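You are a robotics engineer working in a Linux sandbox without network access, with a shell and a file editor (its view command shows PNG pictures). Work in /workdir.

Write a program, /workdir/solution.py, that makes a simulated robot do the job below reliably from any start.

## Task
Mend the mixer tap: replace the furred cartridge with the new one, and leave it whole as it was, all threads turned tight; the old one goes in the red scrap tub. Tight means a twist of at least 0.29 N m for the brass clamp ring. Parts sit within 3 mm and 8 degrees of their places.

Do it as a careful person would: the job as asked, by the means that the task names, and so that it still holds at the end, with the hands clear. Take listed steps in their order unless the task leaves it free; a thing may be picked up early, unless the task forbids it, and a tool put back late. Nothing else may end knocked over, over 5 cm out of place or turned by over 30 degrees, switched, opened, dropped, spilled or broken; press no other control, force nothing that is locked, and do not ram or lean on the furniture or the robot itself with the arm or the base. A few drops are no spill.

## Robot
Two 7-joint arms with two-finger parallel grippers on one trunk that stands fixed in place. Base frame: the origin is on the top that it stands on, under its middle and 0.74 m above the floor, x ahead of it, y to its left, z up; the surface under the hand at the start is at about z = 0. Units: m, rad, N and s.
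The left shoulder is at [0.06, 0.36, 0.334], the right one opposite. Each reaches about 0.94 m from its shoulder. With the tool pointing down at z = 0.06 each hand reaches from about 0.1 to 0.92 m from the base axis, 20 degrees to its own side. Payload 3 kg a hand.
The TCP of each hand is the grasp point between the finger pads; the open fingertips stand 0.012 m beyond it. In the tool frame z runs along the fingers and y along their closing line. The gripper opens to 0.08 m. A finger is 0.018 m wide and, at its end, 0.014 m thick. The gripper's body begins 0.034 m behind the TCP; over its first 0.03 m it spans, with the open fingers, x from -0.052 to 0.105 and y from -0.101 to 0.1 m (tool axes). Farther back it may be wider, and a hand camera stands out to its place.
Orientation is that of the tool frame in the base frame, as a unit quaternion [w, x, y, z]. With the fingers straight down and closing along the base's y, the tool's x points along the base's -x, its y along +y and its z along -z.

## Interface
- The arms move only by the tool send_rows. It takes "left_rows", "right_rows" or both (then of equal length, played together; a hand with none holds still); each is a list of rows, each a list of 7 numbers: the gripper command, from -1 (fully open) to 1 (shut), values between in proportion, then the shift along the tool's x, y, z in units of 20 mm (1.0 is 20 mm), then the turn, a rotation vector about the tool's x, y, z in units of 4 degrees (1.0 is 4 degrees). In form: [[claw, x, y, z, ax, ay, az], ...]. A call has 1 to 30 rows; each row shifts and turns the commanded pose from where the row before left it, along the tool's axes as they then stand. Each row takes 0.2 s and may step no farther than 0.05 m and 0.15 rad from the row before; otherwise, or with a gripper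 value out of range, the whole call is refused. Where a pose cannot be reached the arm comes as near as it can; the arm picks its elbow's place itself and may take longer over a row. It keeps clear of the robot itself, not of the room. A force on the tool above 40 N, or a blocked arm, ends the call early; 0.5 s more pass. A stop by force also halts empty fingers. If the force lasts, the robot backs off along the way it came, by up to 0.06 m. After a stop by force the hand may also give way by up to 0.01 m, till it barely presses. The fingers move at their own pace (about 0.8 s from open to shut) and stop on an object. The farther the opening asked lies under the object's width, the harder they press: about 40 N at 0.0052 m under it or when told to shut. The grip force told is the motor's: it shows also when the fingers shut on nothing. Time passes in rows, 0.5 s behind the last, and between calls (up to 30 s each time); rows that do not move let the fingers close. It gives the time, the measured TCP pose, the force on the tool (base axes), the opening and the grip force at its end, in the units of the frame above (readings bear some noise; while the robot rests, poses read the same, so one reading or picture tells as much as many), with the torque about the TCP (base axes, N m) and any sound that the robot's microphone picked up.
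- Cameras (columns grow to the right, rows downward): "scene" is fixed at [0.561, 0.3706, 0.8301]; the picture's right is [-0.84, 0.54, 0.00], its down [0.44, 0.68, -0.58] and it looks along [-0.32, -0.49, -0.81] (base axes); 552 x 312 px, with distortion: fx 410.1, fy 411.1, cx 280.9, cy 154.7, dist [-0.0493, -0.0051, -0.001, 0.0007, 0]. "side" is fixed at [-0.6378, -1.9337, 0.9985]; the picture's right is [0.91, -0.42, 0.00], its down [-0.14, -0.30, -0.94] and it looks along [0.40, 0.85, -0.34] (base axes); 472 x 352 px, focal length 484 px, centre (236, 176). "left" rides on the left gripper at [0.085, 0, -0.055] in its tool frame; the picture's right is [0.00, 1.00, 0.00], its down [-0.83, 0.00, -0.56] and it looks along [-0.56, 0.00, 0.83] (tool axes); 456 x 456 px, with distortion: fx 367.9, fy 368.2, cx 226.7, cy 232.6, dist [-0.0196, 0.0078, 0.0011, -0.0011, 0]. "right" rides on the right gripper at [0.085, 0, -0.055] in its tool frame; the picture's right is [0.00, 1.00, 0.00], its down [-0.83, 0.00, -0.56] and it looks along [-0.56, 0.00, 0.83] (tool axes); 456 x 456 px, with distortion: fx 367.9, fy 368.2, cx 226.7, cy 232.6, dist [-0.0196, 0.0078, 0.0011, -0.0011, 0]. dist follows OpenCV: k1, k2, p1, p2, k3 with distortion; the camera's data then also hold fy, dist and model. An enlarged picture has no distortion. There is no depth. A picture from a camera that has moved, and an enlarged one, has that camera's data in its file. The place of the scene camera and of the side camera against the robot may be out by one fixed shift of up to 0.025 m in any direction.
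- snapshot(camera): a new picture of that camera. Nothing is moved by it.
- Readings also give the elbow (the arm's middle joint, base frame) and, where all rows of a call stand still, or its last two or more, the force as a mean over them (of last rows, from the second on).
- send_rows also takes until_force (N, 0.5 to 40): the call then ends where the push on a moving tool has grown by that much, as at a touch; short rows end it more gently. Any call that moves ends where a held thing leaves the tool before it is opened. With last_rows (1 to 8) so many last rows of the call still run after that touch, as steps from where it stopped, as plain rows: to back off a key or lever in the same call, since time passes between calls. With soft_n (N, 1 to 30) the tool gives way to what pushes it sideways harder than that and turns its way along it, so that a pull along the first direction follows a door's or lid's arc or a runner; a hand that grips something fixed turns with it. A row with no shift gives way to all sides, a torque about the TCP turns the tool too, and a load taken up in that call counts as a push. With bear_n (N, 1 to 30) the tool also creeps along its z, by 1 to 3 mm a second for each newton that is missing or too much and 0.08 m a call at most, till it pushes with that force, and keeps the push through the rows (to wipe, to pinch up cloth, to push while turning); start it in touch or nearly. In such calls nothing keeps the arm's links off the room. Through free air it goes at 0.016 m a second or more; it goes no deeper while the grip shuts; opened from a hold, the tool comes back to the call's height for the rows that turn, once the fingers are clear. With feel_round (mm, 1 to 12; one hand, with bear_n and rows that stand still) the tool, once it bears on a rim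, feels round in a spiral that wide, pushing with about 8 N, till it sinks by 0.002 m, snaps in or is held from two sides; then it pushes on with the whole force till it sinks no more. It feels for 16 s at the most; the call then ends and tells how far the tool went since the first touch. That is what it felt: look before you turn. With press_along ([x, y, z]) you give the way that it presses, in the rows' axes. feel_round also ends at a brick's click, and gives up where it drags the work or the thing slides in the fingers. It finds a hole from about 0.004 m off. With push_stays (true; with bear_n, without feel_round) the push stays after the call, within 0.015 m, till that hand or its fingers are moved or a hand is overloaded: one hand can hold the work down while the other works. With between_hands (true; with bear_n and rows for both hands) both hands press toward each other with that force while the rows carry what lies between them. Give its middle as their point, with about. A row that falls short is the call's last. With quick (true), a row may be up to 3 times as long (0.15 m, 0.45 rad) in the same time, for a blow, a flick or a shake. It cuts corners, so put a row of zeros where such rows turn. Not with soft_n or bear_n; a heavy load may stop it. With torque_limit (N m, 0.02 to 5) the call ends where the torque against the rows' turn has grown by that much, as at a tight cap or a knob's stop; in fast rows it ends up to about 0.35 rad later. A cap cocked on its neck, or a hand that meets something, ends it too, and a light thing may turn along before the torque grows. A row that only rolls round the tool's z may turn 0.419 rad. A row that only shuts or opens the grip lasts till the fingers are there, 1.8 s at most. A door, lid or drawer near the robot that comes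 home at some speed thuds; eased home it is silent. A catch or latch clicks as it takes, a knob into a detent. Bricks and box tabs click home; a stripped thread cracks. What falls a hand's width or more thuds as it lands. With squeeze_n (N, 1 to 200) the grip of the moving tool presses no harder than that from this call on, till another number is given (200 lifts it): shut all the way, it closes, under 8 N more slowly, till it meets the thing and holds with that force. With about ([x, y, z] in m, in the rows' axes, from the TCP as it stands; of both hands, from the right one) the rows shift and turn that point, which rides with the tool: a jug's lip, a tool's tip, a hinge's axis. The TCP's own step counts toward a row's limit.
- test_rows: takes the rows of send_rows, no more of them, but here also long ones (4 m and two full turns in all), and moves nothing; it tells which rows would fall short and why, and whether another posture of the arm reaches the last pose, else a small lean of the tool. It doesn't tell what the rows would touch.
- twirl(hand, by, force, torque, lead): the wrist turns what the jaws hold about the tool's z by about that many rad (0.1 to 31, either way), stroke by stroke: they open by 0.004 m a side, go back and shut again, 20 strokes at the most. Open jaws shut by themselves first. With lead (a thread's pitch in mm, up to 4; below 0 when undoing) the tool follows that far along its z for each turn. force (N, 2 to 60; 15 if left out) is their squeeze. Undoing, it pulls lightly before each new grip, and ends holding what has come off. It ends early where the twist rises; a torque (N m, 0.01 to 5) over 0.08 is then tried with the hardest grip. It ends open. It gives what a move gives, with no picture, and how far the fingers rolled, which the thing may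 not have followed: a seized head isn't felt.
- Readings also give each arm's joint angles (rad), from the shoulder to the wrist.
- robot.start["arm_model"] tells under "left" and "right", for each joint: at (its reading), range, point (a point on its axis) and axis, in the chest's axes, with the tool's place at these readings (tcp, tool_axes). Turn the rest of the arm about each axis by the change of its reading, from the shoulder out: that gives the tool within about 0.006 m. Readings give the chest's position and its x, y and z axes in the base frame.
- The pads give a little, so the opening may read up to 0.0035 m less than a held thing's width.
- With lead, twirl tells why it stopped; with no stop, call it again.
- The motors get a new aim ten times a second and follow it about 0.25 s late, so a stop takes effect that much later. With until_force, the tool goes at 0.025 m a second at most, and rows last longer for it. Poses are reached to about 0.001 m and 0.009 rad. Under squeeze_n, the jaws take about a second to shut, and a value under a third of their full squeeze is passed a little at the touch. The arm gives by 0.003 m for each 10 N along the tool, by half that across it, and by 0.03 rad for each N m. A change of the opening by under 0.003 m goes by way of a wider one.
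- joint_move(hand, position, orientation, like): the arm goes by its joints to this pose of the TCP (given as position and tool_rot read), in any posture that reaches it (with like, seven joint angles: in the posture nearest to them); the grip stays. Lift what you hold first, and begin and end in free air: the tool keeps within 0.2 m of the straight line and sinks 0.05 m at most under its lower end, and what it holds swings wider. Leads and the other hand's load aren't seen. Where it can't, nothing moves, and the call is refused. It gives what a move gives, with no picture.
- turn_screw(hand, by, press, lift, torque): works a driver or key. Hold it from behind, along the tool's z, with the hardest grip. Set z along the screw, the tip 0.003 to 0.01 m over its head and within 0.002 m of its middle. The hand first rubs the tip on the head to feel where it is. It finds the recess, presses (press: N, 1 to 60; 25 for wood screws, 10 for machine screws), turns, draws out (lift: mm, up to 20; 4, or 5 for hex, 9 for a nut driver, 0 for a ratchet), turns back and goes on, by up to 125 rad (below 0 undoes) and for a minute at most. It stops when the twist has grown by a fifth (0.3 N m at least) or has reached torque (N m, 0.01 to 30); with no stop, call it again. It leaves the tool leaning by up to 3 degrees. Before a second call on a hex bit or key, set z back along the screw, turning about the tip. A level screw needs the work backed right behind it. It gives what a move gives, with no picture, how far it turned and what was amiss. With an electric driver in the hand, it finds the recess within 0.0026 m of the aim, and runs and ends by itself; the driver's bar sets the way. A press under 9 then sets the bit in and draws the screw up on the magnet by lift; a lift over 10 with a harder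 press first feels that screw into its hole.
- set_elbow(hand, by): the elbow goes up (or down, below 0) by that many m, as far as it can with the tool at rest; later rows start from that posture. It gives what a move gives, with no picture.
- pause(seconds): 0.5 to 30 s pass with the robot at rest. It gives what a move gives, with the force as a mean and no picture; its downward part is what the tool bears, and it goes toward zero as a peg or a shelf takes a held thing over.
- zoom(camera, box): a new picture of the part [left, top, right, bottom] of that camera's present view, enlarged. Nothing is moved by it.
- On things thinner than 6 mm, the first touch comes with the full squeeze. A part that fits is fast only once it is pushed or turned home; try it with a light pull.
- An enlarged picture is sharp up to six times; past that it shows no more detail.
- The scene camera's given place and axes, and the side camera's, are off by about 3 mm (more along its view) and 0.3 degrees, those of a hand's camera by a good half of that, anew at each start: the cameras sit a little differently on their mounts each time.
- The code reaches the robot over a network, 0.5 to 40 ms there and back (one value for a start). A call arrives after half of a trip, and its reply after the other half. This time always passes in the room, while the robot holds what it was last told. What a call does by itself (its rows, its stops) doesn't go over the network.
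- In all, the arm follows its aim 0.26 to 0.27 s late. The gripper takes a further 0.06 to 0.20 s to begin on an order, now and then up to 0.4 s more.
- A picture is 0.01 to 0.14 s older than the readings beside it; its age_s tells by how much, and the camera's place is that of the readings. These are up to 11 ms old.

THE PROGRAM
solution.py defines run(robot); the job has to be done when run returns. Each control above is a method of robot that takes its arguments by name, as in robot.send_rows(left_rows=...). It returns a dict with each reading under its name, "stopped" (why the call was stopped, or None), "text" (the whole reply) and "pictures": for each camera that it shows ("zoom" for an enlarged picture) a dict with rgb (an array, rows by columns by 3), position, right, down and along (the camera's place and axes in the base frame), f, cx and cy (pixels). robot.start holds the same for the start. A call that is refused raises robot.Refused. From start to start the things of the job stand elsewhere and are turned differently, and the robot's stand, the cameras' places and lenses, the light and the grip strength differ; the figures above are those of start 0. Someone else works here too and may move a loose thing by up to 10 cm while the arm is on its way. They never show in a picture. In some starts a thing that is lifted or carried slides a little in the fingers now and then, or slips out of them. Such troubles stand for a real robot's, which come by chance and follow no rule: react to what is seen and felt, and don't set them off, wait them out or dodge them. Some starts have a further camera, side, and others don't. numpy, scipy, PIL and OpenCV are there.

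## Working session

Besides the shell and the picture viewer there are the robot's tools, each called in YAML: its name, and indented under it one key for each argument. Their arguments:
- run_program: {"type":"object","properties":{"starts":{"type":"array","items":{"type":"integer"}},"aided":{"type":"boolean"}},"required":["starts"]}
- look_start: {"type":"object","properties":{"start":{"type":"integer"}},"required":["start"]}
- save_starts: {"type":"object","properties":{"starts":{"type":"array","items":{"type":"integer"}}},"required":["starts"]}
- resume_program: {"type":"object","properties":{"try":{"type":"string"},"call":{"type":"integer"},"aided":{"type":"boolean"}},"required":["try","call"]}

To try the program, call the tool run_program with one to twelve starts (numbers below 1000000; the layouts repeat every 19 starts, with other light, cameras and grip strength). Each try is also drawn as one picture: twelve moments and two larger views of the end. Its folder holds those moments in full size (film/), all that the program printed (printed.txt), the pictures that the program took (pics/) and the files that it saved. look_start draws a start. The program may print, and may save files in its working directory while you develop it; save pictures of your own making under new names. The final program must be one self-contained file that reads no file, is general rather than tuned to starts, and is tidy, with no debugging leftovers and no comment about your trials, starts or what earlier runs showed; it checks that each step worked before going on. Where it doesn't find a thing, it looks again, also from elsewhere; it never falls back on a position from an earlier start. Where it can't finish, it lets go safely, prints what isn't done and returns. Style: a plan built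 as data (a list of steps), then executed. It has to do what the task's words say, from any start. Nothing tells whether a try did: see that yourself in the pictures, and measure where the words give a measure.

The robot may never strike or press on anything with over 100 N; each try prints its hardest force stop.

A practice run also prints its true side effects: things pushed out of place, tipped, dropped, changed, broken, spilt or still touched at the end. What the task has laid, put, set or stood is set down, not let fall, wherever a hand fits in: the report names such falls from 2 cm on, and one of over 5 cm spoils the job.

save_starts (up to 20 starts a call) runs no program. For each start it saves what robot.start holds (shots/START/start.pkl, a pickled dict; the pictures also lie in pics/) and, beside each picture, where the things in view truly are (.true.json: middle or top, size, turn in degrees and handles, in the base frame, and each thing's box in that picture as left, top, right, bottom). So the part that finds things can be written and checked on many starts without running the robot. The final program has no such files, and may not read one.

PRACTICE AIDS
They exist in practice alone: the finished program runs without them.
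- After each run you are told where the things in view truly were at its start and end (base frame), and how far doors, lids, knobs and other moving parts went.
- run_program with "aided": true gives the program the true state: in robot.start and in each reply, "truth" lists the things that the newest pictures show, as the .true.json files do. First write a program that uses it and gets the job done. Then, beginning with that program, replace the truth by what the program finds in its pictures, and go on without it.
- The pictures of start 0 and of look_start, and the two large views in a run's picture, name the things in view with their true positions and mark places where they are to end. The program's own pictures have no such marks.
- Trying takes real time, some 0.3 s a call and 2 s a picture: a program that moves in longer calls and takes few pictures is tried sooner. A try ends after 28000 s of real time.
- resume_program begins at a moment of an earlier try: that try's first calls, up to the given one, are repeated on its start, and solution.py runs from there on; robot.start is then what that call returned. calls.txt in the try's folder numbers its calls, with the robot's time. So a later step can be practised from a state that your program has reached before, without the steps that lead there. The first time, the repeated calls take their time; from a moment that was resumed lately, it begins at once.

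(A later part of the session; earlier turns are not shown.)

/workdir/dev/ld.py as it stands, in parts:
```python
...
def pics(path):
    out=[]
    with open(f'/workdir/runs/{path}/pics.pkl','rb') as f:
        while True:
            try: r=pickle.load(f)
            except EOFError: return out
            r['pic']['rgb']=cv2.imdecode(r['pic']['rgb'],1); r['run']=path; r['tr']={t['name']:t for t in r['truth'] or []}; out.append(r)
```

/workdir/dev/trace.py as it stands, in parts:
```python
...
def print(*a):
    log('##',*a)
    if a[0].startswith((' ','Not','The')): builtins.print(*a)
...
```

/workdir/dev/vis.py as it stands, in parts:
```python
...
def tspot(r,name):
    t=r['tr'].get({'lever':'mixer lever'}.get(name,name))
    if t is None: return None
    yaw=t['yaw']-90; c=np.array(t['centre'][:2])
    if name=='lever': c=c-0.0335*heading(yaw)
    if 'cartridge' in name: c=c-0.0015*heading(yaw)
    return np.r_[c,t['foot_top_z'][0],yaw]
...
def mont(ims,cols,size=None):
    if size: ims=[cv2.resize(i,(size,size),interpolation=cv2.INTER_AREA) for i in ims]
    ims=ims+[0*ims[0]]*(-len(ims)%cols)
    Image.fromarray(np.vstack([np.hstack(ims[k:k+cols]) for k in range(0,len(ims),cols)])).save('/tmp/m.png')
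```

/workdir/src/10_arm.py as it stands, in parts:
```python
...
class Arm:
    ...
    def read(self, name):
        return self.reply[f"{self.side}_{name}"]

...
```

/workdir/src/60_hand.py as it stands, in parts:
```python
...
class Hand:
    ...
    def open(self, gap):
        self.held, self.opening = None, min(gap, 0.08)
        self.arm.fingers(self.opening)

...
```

```bash
cd /workdir; cat src/70_job.py src/90_plan.py; cat dev/aid.py dev/trace.py dev/ld.py dev/vis.py dev/ed.py dev/sm.py
```

```text
# ---------------------------------------------------------------- the job

VIEWPOINTS = (((0.33, 0.12, 0.58), -45, 28), ((0.21, -0.08, 0.58), -80, 26), ((0.38, -0.22, 0.58), -60, 26),
              ((0.5, 0.05, 0.58), -35, 26), ((0.42, 0.36, 0.58), 0, 26))
PITCH = 0.0015
THREAD_RISE = 0.005
TIGHT = 0.45
SEARCH = [((0, 0), 0), ((0, 0), 4), ((0, 0), -4)] + [(0.0016 * heading(a), 0) for a in (0, 180, 60, 240, 120, 300)]


class Job:
    """The steps of the repair. Each goes by what is known of its part, so that it can be begun again."""

    def __init__(self, robot):
        self.parts = make_parts()
        self.arm, self.other = Arm(robot, "left"), Arm(robot, "right")
        self.room = Room(list(self.parts.values()), [self.arm.shoulder, self.other.shoulder])
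        self.hand = Hand(robot, self.arm, self.room)
        self.views = []
        self.window = None

    # ------------------------------------------------------------ getting to know the room

    def make_room(self):
        if not self.other.park():
            raise Trouble("the other arm did not get out of the way")

    def view_from(self, eye, yaw, pitch):
        pose = pose_at(eye, eye[2], yaw, pitch)
        pose[:3] -= axes(pose) @ CAMERA_AT
        joints = self.arm.posture(pose, ELBOW_SWING)
        self.hand.rise(0.32)
        if joints is None or not self.arm.jump(pose, joints):
            self.hand.go([[pose]], purpose="to a viewpoint")
        self.arm.hold_still()
        return self.hand.snapshot()

    def survey(self):
        """Finds the tap, the tub and the new cartridge roughly, from as many viewpoints as it takes."""
        room, cartridge = self.room, self.parts["new cartridge"]
        self.views, best = [], 7.0
        for count, viewpoint in enumerate(VIEWPOINTS, 1):
            view = self.view_from(*viewpoint)
            self.views.append(view)
            room.learn_table(self.views)
            score, plate = find_plate(view)
            if score > best and (tap := self.read_direction(view, plate)) is not None:
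                best, room.tap = score, tap
            if (tub := find_tub(view)) is not None:
                room.tub = tub
            if (spot := self.search(view, cartridge)) is not None:
                cartridge.spot = spot
            if count >= 2 and not any(found is None for found in (room.tap, room.tub, cartridge.spot)):
                self.note_tap(room.tap)
                room.chart(self.views)
                return
        raise Trouble("the tap, the tub or the new cartridge is nowhere to be seen")

    def read_direction(self, view, plate):
        """The tap's spot from its plate and the dots on its lever; None if there are no dots over that plate."""
        hub = np.r_[plate[:2], DOTS[0, 2]]
        dots = find_dots(self.hand.zoom(view, hub, 0.06), hub, 0.018) if view.shows(hub, 12) else None
        return None if dots is None else np.r_[plate[:2], 0.0, wrap(plate[3], bearing(dots[1] - dots[0]) - 90, 180)]

    def note_tap(self, tap):
        self.room.tap = tap
        for part in self.parts.values():
            if part.place == "tap":
                part.spot = self.seat_of(part)

    def seat_of(self, part):
        return self.room.tap + (0, 0, part.seat, 0)

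    def measure_tap(self):
        """Looks at the tap from several sides, which also tells how the camera sits on the hand."""
        tap, views = self.room.tap, []
        for turn in (50, 0, -50, -100):
            yaw = self.arm.natural_yaw(tap) + turn * self.arm.outward
            way = self.hand.find_way([pose_at(tap[:2] - back * heading(yaw + play), z, yaw + play, pitch)]
                                     for play in (0, -0.3 * turn)
                                     for back, z, pitch in ((0.0, 0.27, 10), (0.06, 0.3, 8)))
            if way:
                self.hand.move(*way[1])
                self.arm.hold_still(3)
                views.append(self.hand.zoom(self.hand.snapshot(), tap[:3] + 0.03 * UP, 0.1))
        tap, self.hand.mount = adjust_tap(views, tap)
        self.note_tap(tap)

    # ------------------------------------------------------------ taking hold

    def grip_yaws(self, part, xy, direction):
        """The yaws at which the fingers can take a part that points in a direction."""
        yaws = self.hand.yaws(xy)
        if part.handle:
            yaws = [yaw for yaw in yaws if abs(wrap(yaw - direction, 0, 180)) <= 35]
            yaws.sort(key=lambda yaw: abs(yaw - self.arm.natural_yaw(xy)) + 2 * abs(wrap(yaw - direction, 0, 180)))
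        return yaws

    def tap_yaws(self, part):
        yaws = self.grip_yaws(part, self.room.tap, self.room.tap[3])
        return yaws if self.window is None else [yaw for yaw in yaws if self.window[0] <= yaw <= self.window[1]]

    def lower_round(self, part):
        """Brings the open fingers down round a part, from right above it."""
        goal = pose_at(part.spot, part.spot[2] + part.grip, self.arm.aim[3])
        self.arm.settle(changed(goal, z=part.spot[2] + part.height + 0.018), within=0.0012)
        if self.hand.feel_down(goal[2], force=4, step=0.005):
            raise Trouble(f"the fingers met something on their way round the {part.name}")
        self.arm.settle(goal)

    def grip_on_tap(self, part):
        self.hand.open(part.width + 0.02)
        z = part.spot[2] + part.grip
        self.hand.go(([pose_at(part.spot, OVER_TAP, yaw), pose_at(part.spot, z, yaw)] for yaw in self.tap_yaws(part)),
                     ["tap"], "to the tap")
        self.lower_round(part)
        if not self.hand.shut_on(part):
            raise Trouble(f"the fingers did not find the {part.name} on the tap")

    def pull_off(self, part):
        self.grip_on_tap(part)
        self.lift_off(part)

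    def lift_off(self, part):
        self.hand.take_hold(part)
        if not self.arm.move(changed(self.arm.aim, z=self.arm.aim[2] + 0.02), step=0.002, until_force=25):
            self.hand.check_hold()
            self.hand.feel_down(part.spot[2] + part.grip)
            part.place, self.hand.held = "tap", None
            raise Trouble(f"the {part.name} does not come off")
        self.hand.rise(OVER_TAP)

    def pick_up(self, part, wanted=None):
        """Takes a part from the table; if it can, so that its yaw is one of the wanted ones from the hand's."""
        self.hand.open(part.width + 0.024)
        self.find(part)
        for _ in range(4):
            yaws = self.grip_yaws(part, part.spot, part.spot[3])
            if wanted:
                yaws = [self.arm.yaw_near(part.spot[3] - twist, part.spot) for twist in wanted] + yaws
            self.hand.go(([pose_at(part.spot, z, yaw) for z in (part.height + 0.07, part.grip)] for yaw in yaws),
                         [part], f"to the {part.name}")
            before = part.spot
            self.look_closely(part)
            if norm(part.spot[:2] - before[:2]) < 0.008 and (not part.keyed or abs(wrap(part.spot[3] - before[3])) < 8):
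                break
        self.lower_round(part)
        if not self.hand.shut_on(part):
            raise Trouble(f"the fingers did not find the {part.name} on the table")
        self.hand.take_hold(part)
        self.look_in_hand(part, "gripped")
        self.hand.rise(part.grip + 0.05)

    # ------------------------------------------------------------ setting down

    def stand_on(self, spot):
        """Lowers the held part from above a spot till it stands, and lets go of it."""
        part, goal = self.hand.held, self.hand.pose_for(spot, self.arm.aim[3])
        self.look_in_hand(part, "over table")
        self.hand.move(changed(goal, z=goal[2] + 0.025), step=0.015)
        if not self.hand.feel_down(goal[2] + 0.004, step=0.003) and not self.hand.feel_down(goal[2] - 0.006):
            raise Trouble(f"nothing bears the {part.name}")
        pose = self.arm.pose
        part.spot = np.r_[(pose[:3] + axes(pose) @ self.hand.foot)[:2], spot[2], pose[3] + self.hand.twist]
        part.place = "table"
        self.hand.open(part.width + 0.02)
        self.hand.rise(spot[2] + part.height + 0.05)

    def free_spots(self, part, yaws=None):
        """Poses over and on free places of the table for the held part, the handiest first."""
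        places = patch((0.3, 0.0, 0.0), 0.36, 0.02).reshape(-1, 3)
        places = places[self.room.bare[self.room.index(places)]]
        reach = np.linalg.norm(places[:, :2] - self.arm.shoulder[:2], axis=1)
        awkward = np.maximum(0.4 - reach, 0) + np.maximum(reach - 0.62, 0) + np.maximum(0.2 - places[:, 0], 0)
        crowded = sum(np.maximum(0.12 + 0.4 * block.top - block.distance(places), 0) for block in [
            other.block() for other in self.room.parts if other.place == "table" and other.height > 0.05])
        cost = np.linalg.norm(places[:, :2] - self.room.tap[:2], axis=1) + 3 * awkward + 3 * crowded
        for place in places[np.argsort(cost)]:
            for yaw in (yaws(place) if yaws else self.hand.yaws(place)[:9:4]):
                if self.room.is_free(part, np.r_[place, yaw + self.hand.twist]):
                    pose = self.hand.pose_for(place, yaw)
                    if self.room.clearance(self.hand.points([pose]))[0] > 0.012:
                        yield [changed(pose, z=pose[2] + 0.06), pose]
                        break

    def set_down(self, part):
        pose = self.hand.go(islice(self.free_spots(part), 60), purpose="to a free place")[-1]
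        self.stand_on(np.r_[(pose[:3] + axes(pose) @ self.hand.foot)[:2], 0.0, 0.0])

    # ------------------------------------------------------------ the steps

    def take_off(self, part):
        if part.place == "tap":
            self.pull_off(part)
        if part.place == "hand":
            self.set_down(part)

    def scrap(self, part):
        if part.place == "tap":
            self.pull_off(part)
        if part.place == "table":
            self.pick_up(part)
        floor = np.r_[self.room.tub[:2], 0.004]
        self.hand.go(([changed(pose, z=pose[2] + 0.06), pose]
                      for pose in (self.hand.pose_for(floor, yaw) for yaw in self.hand.yaws(floor))), ["tub"], "to the tub")
        self.stand_on(floor)
        part.place = "tub"

    def find_window(self):
        """The yaws between which the hand can turn where it stands."""
        here = self.arm.aim
        ends = [self.arm.rehearse([changed(here, yaw=here[3] + turn)])[0][3] for turn in (-145, 145)]
        self.window = (ends[0] + 8, ends[1] - 8)

    def stroke_ends(self):
        middle = np.clip(self.arm.natural_yaw(self.room.tap), self.window[0] + 75, self.window[1] - 75)
        return max(self.window[0], middle - 75), min(self.window[1], middle + 75)

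    def regrip(self, part, yaw):
        """Lets go of the ring on the tap and takes it again at another yaw."""
        self.hand.open(part.width + 0.012)
        goal = pose_at(part.spot, part.spot[2] + part.grip, yaw)
        self.hand.move(changed(self.arm.aim, yaw=yaw), turn=20)
        self.arm.settle(goal)
        if not self.hand.shut_on(part):
            raise Trouble(f"the fingers did not find the {part.name} on the tap")

    def unscrew(self, part):
        if part.place == "tap":
            self.grip_on_tap(part)
            self.find_window()
            low, high = self.stroke_ends()
            turned = 0.0
            while not (turned > 600 and self.comes_free()):
                if turned > 2200:
                    raise Trouble(f"the {part.name} does not come off its thread")
                self.regrip(part, low)
                self.hand.move(changed(self.arm.aim, yaw=high), turn=12)
                turned += high - low
                part.spot[2] = min(part.spot[2] + PITCH * (high - low) / 360, part.seat + THREAD_RISE)
            self.lift_off(part)
        if part.place == "hand":
            self.set_down(part)

    def comes_free(self):
        """Whether the gripped part follows a light pull."""
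        start = self.arm.pose[2]
        self.arm.move(changed(self.arm.aim, z=self.arm.aim[2] + 0.005), step=0.001, until_force=8)
        return self.arm.pose[2] > start + 0.003

    def fit(self, part):
        seat = self.seat_of(part) + (0, 0, THREAD_RISE * (part is self.parts["clamp ring"]), 0)
        twists = [seat[3] - yaw for yaw in self.tap_yaws(part)] if part.keyed else None
        if part.place == "table":
            self.pick_up(part, twists)
        yaws = self.tap_yaws(part)
        if part.keyed:
            yaws = [wrap(seat[3] - self.hand.twist, np.mean(self.window))]
            if not self.window[0] - 3 <= yaws[0] <= self.window[1] + 3:
                self.turn_round(part, twists)
                raise Trouble(f"the {part.name} had to be taken in another way")
        self.hand.go(([changed(pose, z=OVER_TAP), pose] for pose in (self.hand.pose_for(seat, yaw) for yaw in yaws)),
                     ["tap"], "to the tap")
        self.look_in_hand(part, "over tap")
        goal = self.hand.pose_for(seat, self.arm.aim[3])
        self.push_home(part, goal)
        part.place, part.spot = "tap", seat
        self.hand.open(part.width + 0.014)
        if part is not self.parts["clamp ring"]:
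            self.hand.rise(OVER_TAP)

    def turn_round(self, part, twists):
        def yaws(place):
            best = self.arm.natural_yaw(place) + twists[0] - self.hand.twist
            natural = self.arm.natural_yaw(place)
            return [natural + wrap(best - natural) * share for share in (0.5, 0.7)]

        pose = self.hand.go(islice(self.free_spots(part, yaws), 60), purpose="to a free place")[-1]
        self.stand_on(np.r_[(pose[:3] + axes(pose) @ self.hand.foot)[:2], 0.0, 0.0])

    def push_home(self, part, goal):
        """Lowers the held part onto its seat. Where it catches, it is lifted and tried a little to the side."""
        z = OVER_TAP - 0.012
        for shift, turn in SEARCH:
            self.arm.settle(changed(goal, z=z) + (*shift, 0, turn * part.keyed, 0, 0), within=0.0006)
            while True:
                self.hand.feel_down(goal[2] - 0.004, step=0.0015)
                caught = self.arm.pose[2]
                self.hand.bear(part.press if caught < goal[2] + 0.012 else 5.0)
                if self.arm.pose[2] < goal[2] + 0.0018:
                    return
                if self.arm.pose[2] > caught - 0.001:
                    break
            z = self.arm.pose[2] + 0.003
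            self.hand.move(changed(self.arm.aim, z=z))
        raise Trouble(f"the {part.name} does not go home")

    def tighten(self, part):
        low, high = self.stroke_ends()
        turned = 0.0
        while True:
            self.regrip(part, high)
            arrived = self.arm.move(changed(self.arm.aim, yaw=low), turn=10, torque_limit=0.2)
            turned += high - self.arm.aim[3]
            part.spot[2] = max(part.spot[2] - PITCH * (high - self.arm.aim[3]) / 360, part.seat)
            if not arrived and self.twist_tight(part):
                break
            if turned > 2200:
                raise Trouble(f"the {part.name} does not take on its thread")
        part.spot = self.seat_of(part)
        self.hand.open(part.width + 0.014)
        self.hand.rise(OVER_TAP)

    def twist_tight(self, part):
        self.regrip(part, np.mean(self.stroke_ends()))
        for _ in range(14):
            self.arm.move(changed(self.arm.aim, yaw=self.arm.aim[3] - 2))
            if self.torque() > TIGHT:
                return True
        return False

    def torque(self):
        readings = []
        for _ in range(6):
            self.arm.hold_still(1)
            readings.append(self.arm.read("wrist_torque")[2])
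        return np.mean(readings)

    def clear_hands(self):
        self.hand.open(0.08)
        self.hand.rise(0.3)


# ---------------------------------------------------------------- the plan

PLAN = [
    ("move the other arm out of the way", Job.make_room, None),
    ("find the tap, the tub and the new cartridge", Job.survey, None),
    ("measure the tap", Job.measure_tap, None),
    ("take off the lever", Job.take_off, "lever"),
    ("take off the chrome dome", Job.take_off, "dome"),
    ("take off the red stop ring", Job.take_off, "stop ring"),
    ("unscrew the brass clamp ring", Job.unscrew, "clamp ring"),
    ("put the furred cartridge in the scrap tub", Job.scrap, "old cartridge"),
    ("fit the new cartridge", Job.fit, "new cartridge"),
    ("set the brass clamp ring on its thread", Job.fit, "clamp ring"),
    ("tighten the brass clamp ring", Job.tighten, "clamp ring"),
    ("fit the red stop ring", Job.fit, "stop ring"),
    ("fit the chrome dome", Job.fit, "dome"),
    ("fit the lever", Job.fit, "lever"),
    ("take the hand away", Job.clear_hands, None),
]
ATTEMPTS = 5


def carry_out(job, action, part):
    """Does one step, trying again after trouble. Tells whether it worked."""
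    for _ in range(ATTEMPTS):
        try:
            action(job, job.parts[part]) if part else action(job)
            return True
        except (Trouble, job.hand.robot.Refused) as trouble:
            print(f"  {trouble}")
            job.recover()
    return False


def run(robot):
    job = Job(robot)
    for number, (name, action, part) in enumerate(PLAN):
        print(name)
        if not carry_out(job, action, part):
            print("Not done: " + "; ".join(step[0] for step in PLAN[number:]))
            return
    print("The tap is mended.")
def _search(s,view,part):
    t=true_spot(part); return t if t is not None and view.shows(t[:3],15) else None
def _find(s,part):
    _tag[0]='find '+part.name; v=s.hand.look_down_on(part.spot,0.36); t=true_spot(part); log('find',part.name,t,part.spot,_T.get(_NAMES.get(part.name,part.name)))
    if norm(t[:2]-part.spot[:2])>0.002 or part.name=='new cartridge': part.spot=np.r_[t[:2],0,t[3]]
def _close(s,part):
    _tag[0]='close '+part.name; s.arm.hold_still(); v=s.hand.snapshot(); s.hand.zoom(v,part.spot[:3]+UP*part.height/2,0.045); t=true_spot(part); log('close',part.name,t,part.spot,_T.get(_NAMES.get(part.name,part.name)))
    if norm(t[:2]-part.spot[:2])>0.0012 or (part.keyed and abs(wrap(t[3]-part.spot[3]))>1.5): part.spot=np.r_[t[:2],0,t[3]]
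def _inhand(s,part,when):
    _tag[0]='hand '+when; s.arm.hold_still(); s.hand.snapshot(); t=true_spot(part); p=s.arm.pose; T=_T.get(_NAMES.get(part.name,part.name))
    if t is not None: log('in hand',when,part.name,'foot',axes(p).T@(t[:3]-p[:3]),'believed',s.hand.foot,'twist',round(wrap(t[3]-p[3]),1),round(s.hand.twist,1),'tilt',T['tilt'])
    if t is not None and when!='gripped':
        f=axes(p).T@(t[:3]-p[:3])
        if norm(f-s.hand.foot)>0.0018: s.hand.foot=f*(1,0,1); log('SLID')
def _recover(s):
    if s.hand.held is None: s.hand.open(s.hand.opening+0.004 if s.arm.claw<1 else s.arm.gap+0.012)
    s.arm.move(changed(s.arm.aim,z=max(s.arm.aim[2],OVER_TAP)),step=0.008)
Job.search=_search; Job.find=_find; Job.look_closely=_close; Job.look_in_hand=_inhand; Job.recover=_recover


# ======== development tracing
import builtins, pickle, time, traceback
np.set_printoptions(precision=4, suppress=True, linewidth=200)
_log=open('log.txt','w'); _T={}; _pics=[]; _tag=['']; _n=[0]; _t=[0.0]
def log(*a): builtins.print(f'[{_n[0]} {_t[0]:.0f}s]',*a,file=_log,flush=True)
_NAMES={'lever':'mixer lever'}
def print(*a):
    log('##',*a)
    if a[0].startswith((' ','Not','The')): builtins.print(*a)
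def true_spot(part):
    t=_T.get(_NAMES.get(part.name,part.name))
    if t is None: return None
    yaw=t['yaw']-90; c=np.array(t['centre'][:2])
    if part.handle: c=c-0.0335*heading(yaw)
    return np.r_[c,t['foot_top_z'][0],yaw]
class _Robot:
    def __init__(s,r): s.r=r; s.start=r.start; s.Refused=r.Refused
    def __getattr__(s,name):
        def call(**k):
            try: rep=getattr(s.r,name)(**k)
            except s.r.Refused as e: log('REFUSED',name,str(e)[:200]); raise
            _n[0]+=1; _t[0]=rep.get('time',_t[0])
            for t in rep.get('truth') or []: _T[t['name']]=t
            if name in('snapshot','zoom'):
                j=_job[0]; pic=dict(list(rep['pictures'].values())[0]); pic['rgb']=cv2.imencode('.png',np.asarray(pic['rgb'],np.uint8))[1]
                with open('pics.pkl','ab') as f: pickle.dump(dict(n=_n[0],tag=_tag[0],kind=name,pic=pic,pose=j.arm.pose,gap=j.arm.gap,mount=j.hand.mount,truth=rep.get('truth'),held=j.hand.held and j.hand.held.name,foot=j.hand.foot,twist=j.hand.twist,tap=j.room.tap,tint=j.room.table_tint,spots={p.name:(p.place,p.spot) for p in j.parts.values()}),f)
            elif name=='test_rows':
                if 'fall short' in rep['text']: log('   test:',rep['text'][rep['text'].index('fall short'):][:130])
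            elif 'left_position' in rep:
                o={a:b for a,b in k.items() if not a.endswith('rows') and a not in('position','orientation','like','hand')}
                rows=k.get('left_rows',[]); w,x,y,z=rep['left_tool_rot']
                e=(Rotation.from_quat([x,y,z,w])*Rotation.from_matrix(DOWN)).as_euler('ZYX',degrees=True)
                log('    ',name[:4],len(rows),o or '',np.array(rep['left_position']),e.round(1),'F',rep.get('left_mean force',rep['left_ft_force']),'T',rep['left_wrist_torque'][2],'gap',rep['left_finger_gap'],('STOP '+rep['stopped'][:160]) if rep['stopped'] else '',('HEARD '+str(rep['heard'])) if rep.get('heard') else '', ('q'+str(np.round(rep['left_joint angles'],1))) if len(rows)>4 and not o or name=='joint_move' else '', rep['text'][:400].replace('\n',' ') if 'feel_round' in k else '')
            return rep
        return call
_job=[None]; _init=Job.__init__
def _new(s,robot): _job[0]=s; _init(s,robot)
Job.__init__=_new
_run=run
def run(robot):
    try: _run(_Robot(robot))
    except Exception: log(traceback.format_exc()); raise
import pickle,glob,os
def load(*names):
    src=''.join(open(f).read() for f in sorted(glob.glob('/workdir/src/*.py')))
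    g={'__name__':'sol'}; import sys,types
    m=types.ModuleType('sol'); sys.modules['sol']=m; exec(compile(src,'sol','exec'),m.__dict__); return m.__dict__
def d14(s): return pickle.load(open(f'/workdir/runs/014_start{s}/data.pkl','rb'))
S14=(0,1,2,4,5,11,12,17)
import cv2,numpy as np
def pics(path):
    out=[]
    with open(f'/workdir/runs/{path}/pics.pkl','rb') as f:
        while True:
            try: r=pickle.load(f)
            except EOFError: return out
            r['pic']['rgb']=cv2.imdecode(r['pic']['rgb'],1); r['run']=path; r['tr']={t['name']:t for t in r['truth'] or []}; out.append(r)
import sys; sys.path.insert(0,'/workdir/dev'); from ld import *; G=load(); globals().update(G)
from PIL import Image
np.set_printoptions(precision=2,suppress=True,linewidth=170)
PARTS={p.name:p for p in make_parts().values()}
def tspot(r,name):
    t=r['tr'].get({'lever':'mixer lever'}.get(name,name))
    if t is None: return None
    yaw=t['yaw']-90; c=np.array(t['centre'][:2])
    if name=='lever': c=c-0.0335*heading(yaw)
    if 'cartridge' in name: c=c-0.0015*heading(yaw)
    return np.r_[c,t['foot_top_z'][0],yaw]
def draw(view,shape,turn,origin,hidden=None,sc=1,col=(0,255,0)):
    im=cv2.resize(view.rgb.astype(np.uint8),None,fx=sc,fy=sc,interpolation=cv2.INTER_CUBIC); P=shape.points@turn.T+origin
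    seen=shape.in_sight(shape.points,(view.eye-origin)@turn)
    if hidden: seen&=~hidden(P)
    for u in (view.project(P[seen])+0.5)*sc-0.5: cv2.circle(im,tuple(np.int32(np.round(u*16))),12,col,-1,cv2.LINE_AA,4)
    return im
def mont(ims,cols,size=None):
    if size: ims=[cv2.resize(i,(size,size),interpolation=cv2.INTER_AREA) for i in ims]
    ims=ims+[0*ims[0]]*(-len(ims)%cols)
    Image.fromarray(np.vstack([np.hstack(ims[k:k+cols]) for k in range(0,len(ims),cols)])).save('/tmp/m.png')
import re
def sub(f,a,b,cnt=1):
    f='/workdir/src/'+f+'.py'; s=open(f).read(); assert a in s,(f,a); open(f,'w').write(s.replace(a,b,cnt))
def subdef(f,name,new):
    f='/workdir/src/'+f+'.py'; s=open(f).read(); m=re.search(r'^( *)def '+name+r'\(',s,re.M); assert m,(f,name)
    i=m.start(); ind=m.group(1)
    m2=re.compile(r'\n\n+(?='+ind+r'(?:def |@|# ---|class )|\S)|\n*\Z').search(s,i)
    new=new.strip('\n')
    open(f,'w').write(s[:i]+new+s[m2.start():] if new else s[:i]+s[m2.end():])
import sys,re,glob
for f in sorted(glob.glob(f'/workdir/runs/{sys.argv[1]}_start*/log.txt')):
    L=open(f).read().split('\n'); print('==',f.split('/')[-2]); steps=[]
    for i,l in enumerate(L):
        if re.search(r'## [a-zA-Z]',l): steps.append(re.match(r'\[(\d+) (\d+)s',l).group(2))
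        if 'SLID' in l: print('  ',L[i-1][:150])
        elif '##  ' in l: print('  ',l[:120])
        elif 'HEARD' in l and not re.search('pop|snap',l): print('  ',l[:14],l[l.index('HEARD'):][:90])
        elif re.search(r'\] (find|close) ',l):
            n=[float(x) for x in re.findall(r'-?\d+\.\d*',l[:l.index('{')])][:8]
            if abs(n[0]-n[4])+abs(n[1]-n[5])>0.004: print('   MOVED',l[:l.index('{')])
    print('  times',' '.join(steps),'tests failed',sum('test:' in l for l in L))
```

```bash
cd /workdir; cat > /tmp/a.py <<'E'
exec(open('dev/vis.py').read())
import collections
R=[]
for p in ['015_start0']+[f'016_start{s}' for s in (1,2,3,4,5,6,7,8)]:
    try: rs=pics(p)
    except Exception as e: print(p,e); continue
    R+=rs; print(p,len(rs),collections.Counter((r['tag'].split()[0] if r['tag'] else '',r['kind']) for r in rs))
f=[r for r in R if r['tag'].startswith('find')]
mont([r['pic']['rgb'] for r in f[:20]],5,330)
for r in f[:20]: print(r['run'],r['tag'],r['pose'])
E
python3 /tmp/a.py; ls runs; ls shots | head -30
```

```text
015_start0 28 Counter({('hand', 'snapshot'): 10, ('', 'snapshot'): 6, ('', 'zoom'): 6, ('find', 'snapshot'): 2, ('close', 'snapshot'): 2, ('close', 'zoom'): 2})
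016_start1 40 Counter({('hand', 'snapshot'): 14, ('', 'snapshot'): 7, ('find', 'snapshot'): 5, ('close', 'snapshot'): 5, ('close', 'zoom'): 5, ('', 'zoom'): 4})
016_start2 42 Counter({('hand', 'snapshot'): 15, ('', 'snapshot'): 6, ('find', 'snapshot'): 6, ('', 'zoom'): 5, ('close', 'snapshot'): 5, ('close', 'zoom'): 5})
016_start3 43 Counter({('hand', 'snapshot'): 16, ('', 'snapshot'): 6, ('', 'zoom'): 6, ('find', 'snapshot'): 5, ('close', 'snapshot'): 5, ('close', 'zoom'): 5})
016_start4 20 Counter({('', 'snapshot'): 6, ('hand', 'snapshot'): 6, ('', 'zoom'): 5, ('find', 'snapshot'): 1, ('close', 'snapshot'): 1, ('close', 'zoom'): 1})
016_start5 42 Counter({('hand', 'snapshot'): 16, ('', 'snapshot'): 6, ('', 'zoom'): 5, ('find', 'snapshot'): 5, ('close', 'snapshot'): 5, ('close', 'zoom'): 5})
016_start6 10 Counter({('', 'snapshot'): 10})
016_start7 23 Counter({('', 'snapshot'): 6, ('', 'zoom'): 6, ('hand', 'snapshot'): 6, ('find', 'snapshot'): 5})
016_start8 49 Counter({('hand', 'snapshot'): 17, ('find', 'snapshot'): 7, ('close', 'snapshot'): 7, ('close', 'zoom'): 7, ('', 'snapshot'): 6, ('', 'zoom'): 5})
015_start0 find new cartridge [  0.25  -0.18   0.28 -70.56  18.79   0.25]
015_start0 find brass clamp ring [ 0.53  0.36  0.28  0.12 19.11  0.02]
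016_start1 find new cartridge [  0.24   0.01   0.28 -62.5   18.88   0.26]
016_start1 find brass clamp ring [  0.37   0.09   0.28 -40.82  19.1    0.15]
016_start1 find red stop ring [  0.12  -0.07   0.28 -81.54  19.1   -0.06]
016_start1 find chrome dome [  0.2   -0.11   0.28 -73.53  19.02  -0.13]
016_start1 find lever [  0.3   -0.23   0.28 -67.5   19.26   0.43]
016_start2 find new cartridge [  0.14  -0.02   0.28 -78.66  18.99  -0.08]
016_start2 find brass clamp ring [  0.29  -0.33   0.28 -41.65  18.91   0.2 ]
016_start2 find red stop ring [  0.28  -0.25   0.28 -59.49  19.18  -0.09]
016_start2 find chrome dome [  0.29  -0.15   0.28 -66.47  19.19  -0.33]
016_start2 find lever [  0.18  -0.11   0.29 -75.65   9.41  -0.04]
016_start2 find lever [  0.18  -0.11   0.29 -75.47   8.89   0.23]
016_start3 find new cartridge [  0.4   -0.24   0.28 -60.96  19.13  -0.18]
016_start3 find brass clamp ring [ 0.47  0.34  0.28 -3.31 19.01  0.38]
016_start3 find red stop ring [  0.45   0.24   0.28 -17.38  18.98   0.01]
016_start3 find chrome dome [  0.41   0.15   0.28 -30.87  18.76  -0.41]
016_start3 find lever [  0.27  -0.15   0.27 -68.26  19.57  -0.06]
016_start4 find new cartridge [  0.13  -0.13   0.28 -82.47  18.94  -0.22]
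016_start5 find new cartridge [  0.25  -0.02   0.28 -64.16  18.87  -0.01]
002_start0
003_start0
004_start0
005_start0
006_start0
007_start0
008_start1
008_start2
008_start4
009_start2
010_start0
011_start0
012_start0
013_start0
014_start0
014_start1
014_start11
014_start12
014_start17
014_start2
014_start4
014_start5
015_start0
015_start4
016_start1
016_start2
016_start3
016_start4
016_start5
016_start6
016_start7
016_start8
0
1
10
11
12
13
14
15
16
17
18
2
3
4
5
6
7
8
9
```

View /tmp/m.png

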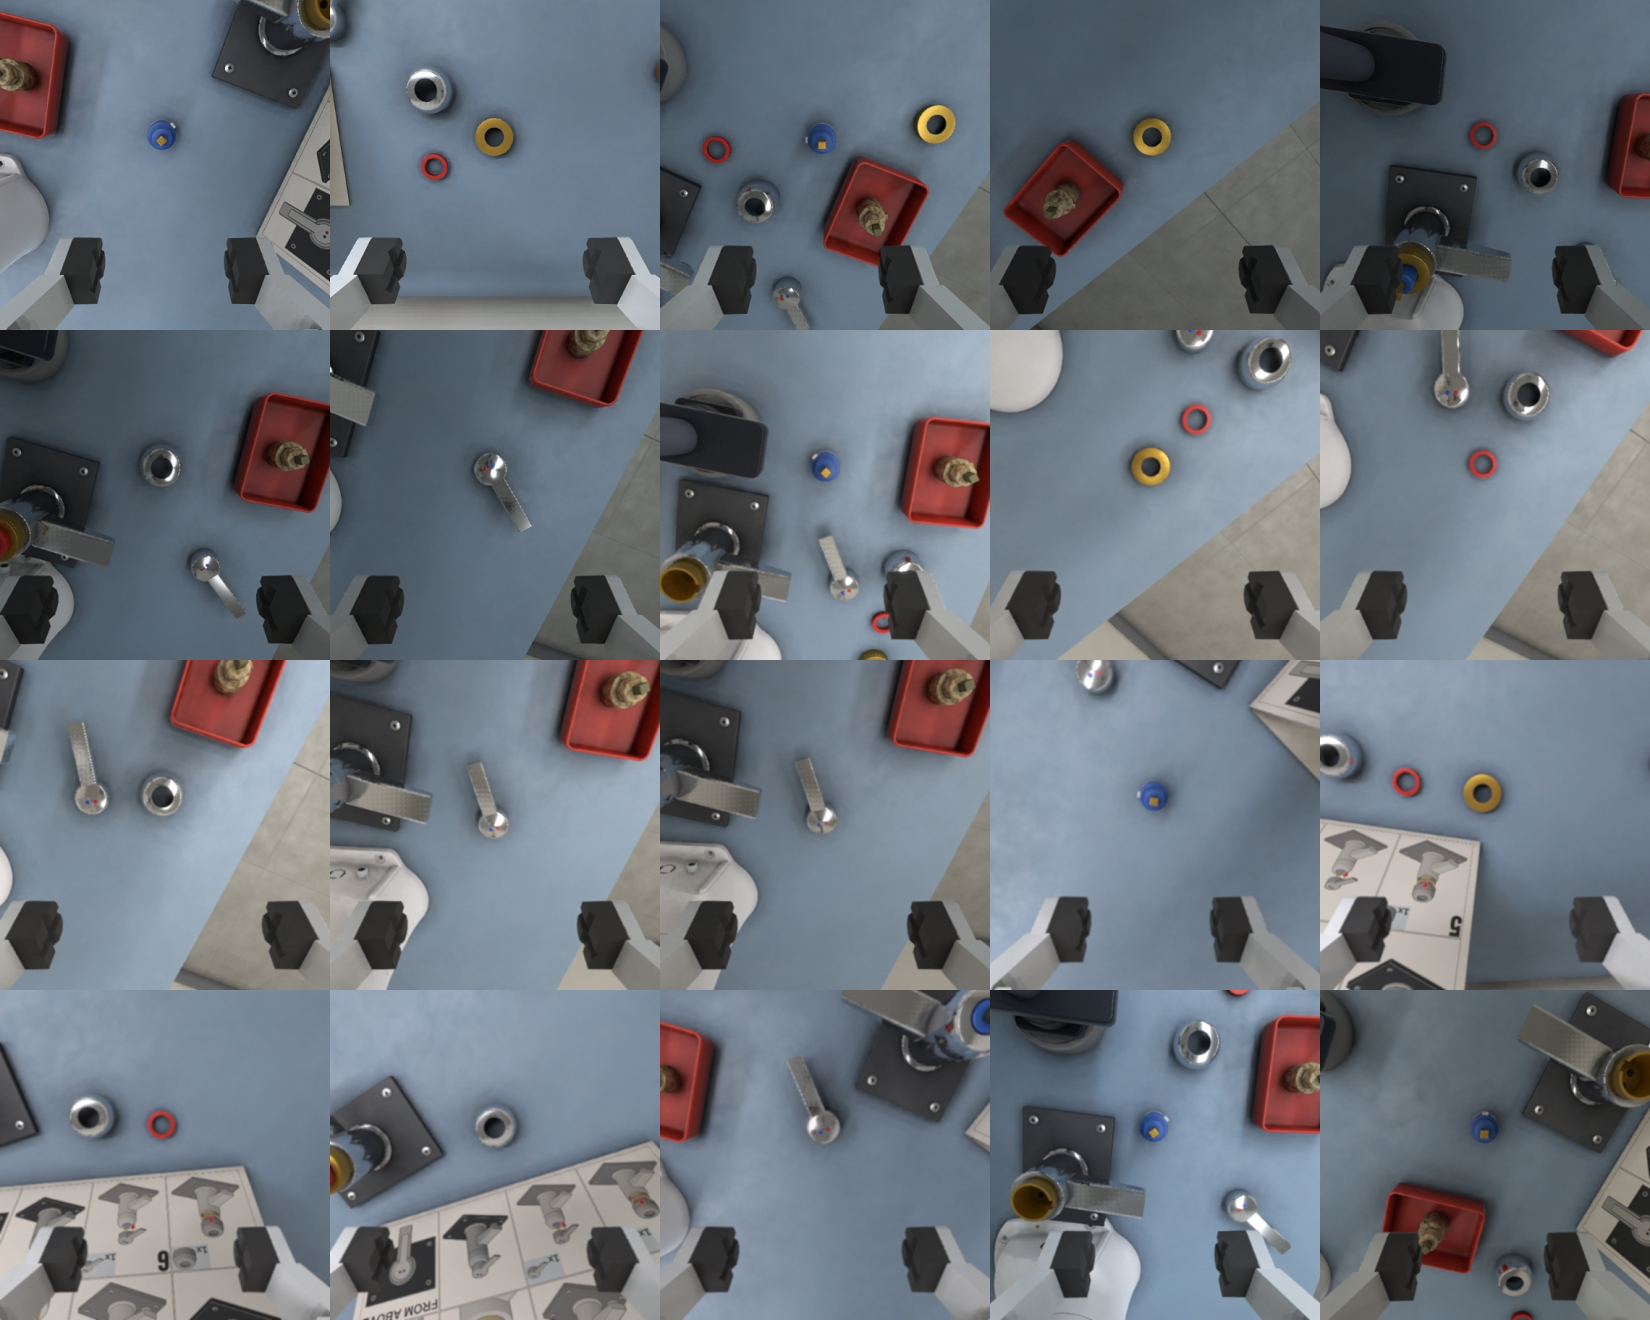

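```bash
cd /workdir; cat > /tmp/a.py <<'E'
exec(open('dev/vis.py').read())
R=pics('016_start3')
f=[r for r in R if r['tag'].startswith(('close','hand')) and r['kind']=='snapshot']
mont([r['pic']['rgb'] for r in f[:20]],5,380)
for r in f[:21]: print(r['run'],r['tag'],r['held'],r['pose'])
E
python3 /tmp/a.py
```

```text
016_start3 hand over table lever [  0.26  -0.14   0.07 -48.01   0.15   0.06]
016_start3 hand over table chrome dome [  0.4    0.16   0.08 -30.38   0.05  -0.25]
016_start3 hand over table red stop ring [  0.44   0.24   0.07 -17.61   0.     0.  ]
016_start3 hand over table brass clamp ring [  0.22  -0.22   0.08 -74.47  -0.21  -0.27]
016_start3 hand over table brass clamp ring [ 0.46  0.34  0.07 -2.86  0.23  0.22]
016_start3 hand over table furred cartridge [  0.06  -0.16   0.12 -90.65  -0.08   0.08]
016_start3 close new cartridge None [  0.39  -0.23   0.14 -31.1   -0.14  -0.08]
016_start3 hand gripped new cartridge [  0.39  -0.23   0.05 -31.1   -0.14  -0.08]
016_start3 hand over tap new cartridge [  0.34  -0.     0.2  -51.95   0.2    0.16]
016_start3 close brass clamp ring None [ 0.46  0.34  0.09 -2.98  0.12  0.34]
016_start3 hand gripped brass clamp ring [ 0.46  0.34  0.02 -3.09 -0.22  0.24]
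016_start3 hand over tap brass clamp ring [  0.34  -0.     0.2  -52.1   -0.11   0.31]
016_start3 close red stop ring None [ 0.44  0.24  0.08 -7.34  0.34 -0.02]
016_start3 hand gripped red stop ring [ 0.44  0.24  0.01 -7.45 -0.11  0.12]
016_start3 hand over tap red stop ring [  0.34   0.     0.2  -51.95   0.1   -0.05]
016_start3 close chrome dome None [  0.4    0.16   0.1  -30.85  -0.14  -0.08]
016_start3 hand gripped chrome dome [  0.4    0.16   0.02 -30.13  -0.14  -0.08]
016_start3 hand over tap chrome dome [  0.34  -0.     0.2  -51.95  -0.1    0.05]
016_start3 close lever None [  0.26  -0.14   0.1  -48.31  -0.01   0.26]
016_start3 hand gripped lever [  0.26  -0.14   0.01 -48.31  -0.01   0.26]
016_start3 hand over tap lever [ 0.34  0.    0.2  -2.52 -0.01 -0.23]
```

View /tmp/m.png

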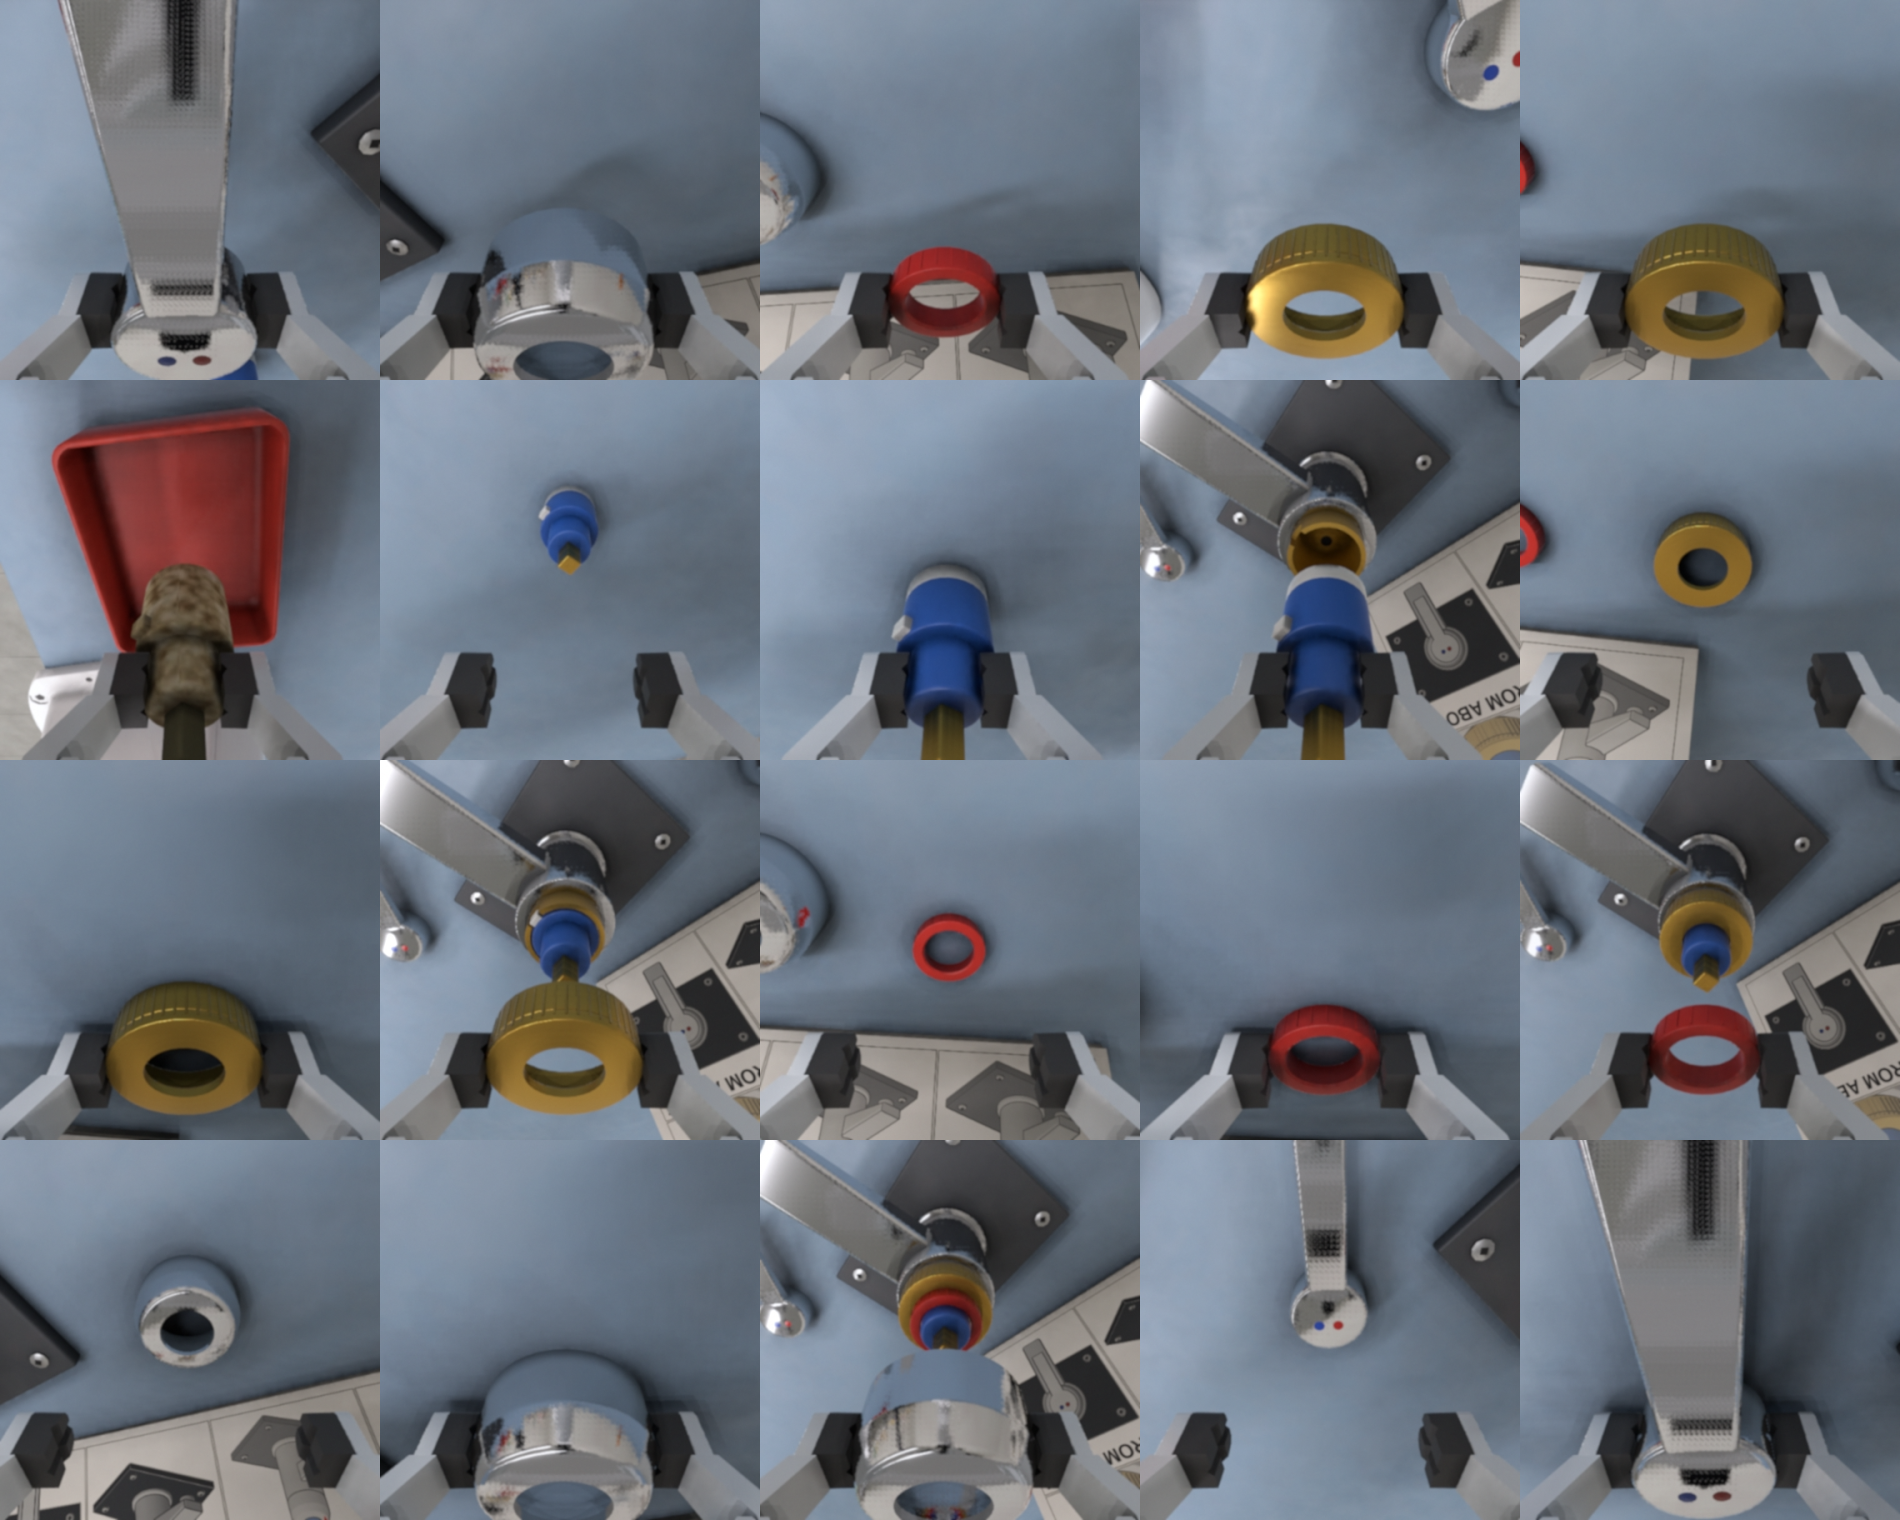

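```bash
cd /workdir; cat > /tmp/a.py <<'E'
exec(open('dev/vis.py').read())
R=[]
for p in ['015_start0']+[f'016_start{s}' for s in (1,2,3,4,5,8)]: R+=pics(p)
f=[r for r in R if r['tag']=='close new cartridge' and r['kind']=='zoom']
g=[r for r in R if r['tag']=='hand gripped' and r['held']=='new cartridge']
for r in f: print(r['run'],r['pose'],tspot(r,'new cartridge'),r['pic']['rgb'].shape, r['tr']['new cartridge'])
mont([r['pic']['rgb'] for r in f[:8]]+[cv2.resize(r['pic']['rgb'][180:456,90:366],(456,456),interpolation=cv2.INTER_CUBIC) for r in g[:7]],5,400)
E
python3 /tmp/a.py
```

```text
015_start0 [   0.25   -0.17    0.14 -170.36    0.11    0.01] [ 0.24 -0.17  0.   62.  ] (456, 456, 3) {'name': 'new cartridge', 'centre': [0.245, -0.167, 0.036], 'size': [0.035, 0.038, 0.072], 'yaw': 152.0, 'tilt': 0, 'foot_top_z': [0.0, 0.073]}
016_start1 [   0.24    0.02    0.14 -242.01   -0.1     0.06] [   0.24    0.02    0.   -152.  ] (456, 456, 3) {'name': 'new cartridge', 'centre': [0.236, 0.018, 0.036], 'size': [0.035, 0.038, 0.072], 'yaw': -62.0, 'tilt': 0, 'foot_top_z': [0.0, 0.073]}
016_start2 [   0.13   -0.01    0.14 -309.59   -0.21   -0.1 ] [   0.14   -0.01    0.   -214.  ] (456, 456, 3) {'name': 'new cartridge', 'centre': [0.136, -0.012, 0.036], 'size': [0.035, 0.038, 0.072], 'yaw': -124.0, 'tilt': 0, 'foot_top_z': [0.0, 0.073]}
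016_start3 [  0.39  -0.23   0.14 -31.1   -0.14  -0.08] [   0.39   -0.23    0.   -159.  ] (456, 456, 3) {'name': 'new cartridge', 'centre': [0.389, -0.232, 0.036], 'size': [0.035, 0.038, 0.072], 'yaw': -69.0, 'tilt': 0, 'foot_top_z': [0.0, 0.073]}
016_start4 [  0.12  -0.12   0.14 -92.43  -0.24  -0.08] [ 0.12 -0.12  0.   43.  ] (456, 456, 3) {'name': 'new cartridge', 'centre': [0.123, -0.122, 0.036], 'size': [0.035, 0.038, 0.072], 'yaw': 133.0, 'tilt': 0, 'foot_top_z': [0.0, 0.073]}
016_start5 [   0.24   -0.01    0.14 -144.     -0.07   -0.14] [   0.24   -0.01    0.   -248.  ] (456, 456, 3) {'name': 'new cartridge', 'centre': [0.241, -0.013, 0.036], 'size': [0.035, 0.038, 0.072], 'yaw': -158.0, 'tilt': 0, 'foot_top_z': [0.0, 0.073]}
016_start8 [  0.13  -0.04   0.14 -81.24   0.26  -0.22] [   0.12   -0.04    0.   -185.  ] (456, 456, 3) {'name': 'new cartridge', 'centre': [0.123, -0.042, 0.036], 'size': [0.035, 0.038, 0.072], 'yaw': -95.0, 'tilt': 0, 'foot_top_z': [0.0, 0.073]}
016_start8 [ 0.18  0.02  0.14 10.33 -0.1  -0.12] [   0.18    0.02    0.   -254.  ] (456, 456, 3) {'name': 'new cartridge', 'centre': [0.179, 0.021, 0.036], 'size': [0.035, 0.038, 0.072], 'yaw': -164.0, 'tilt': 0, 'foot_top_z': [0.0, 0.073]}
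```

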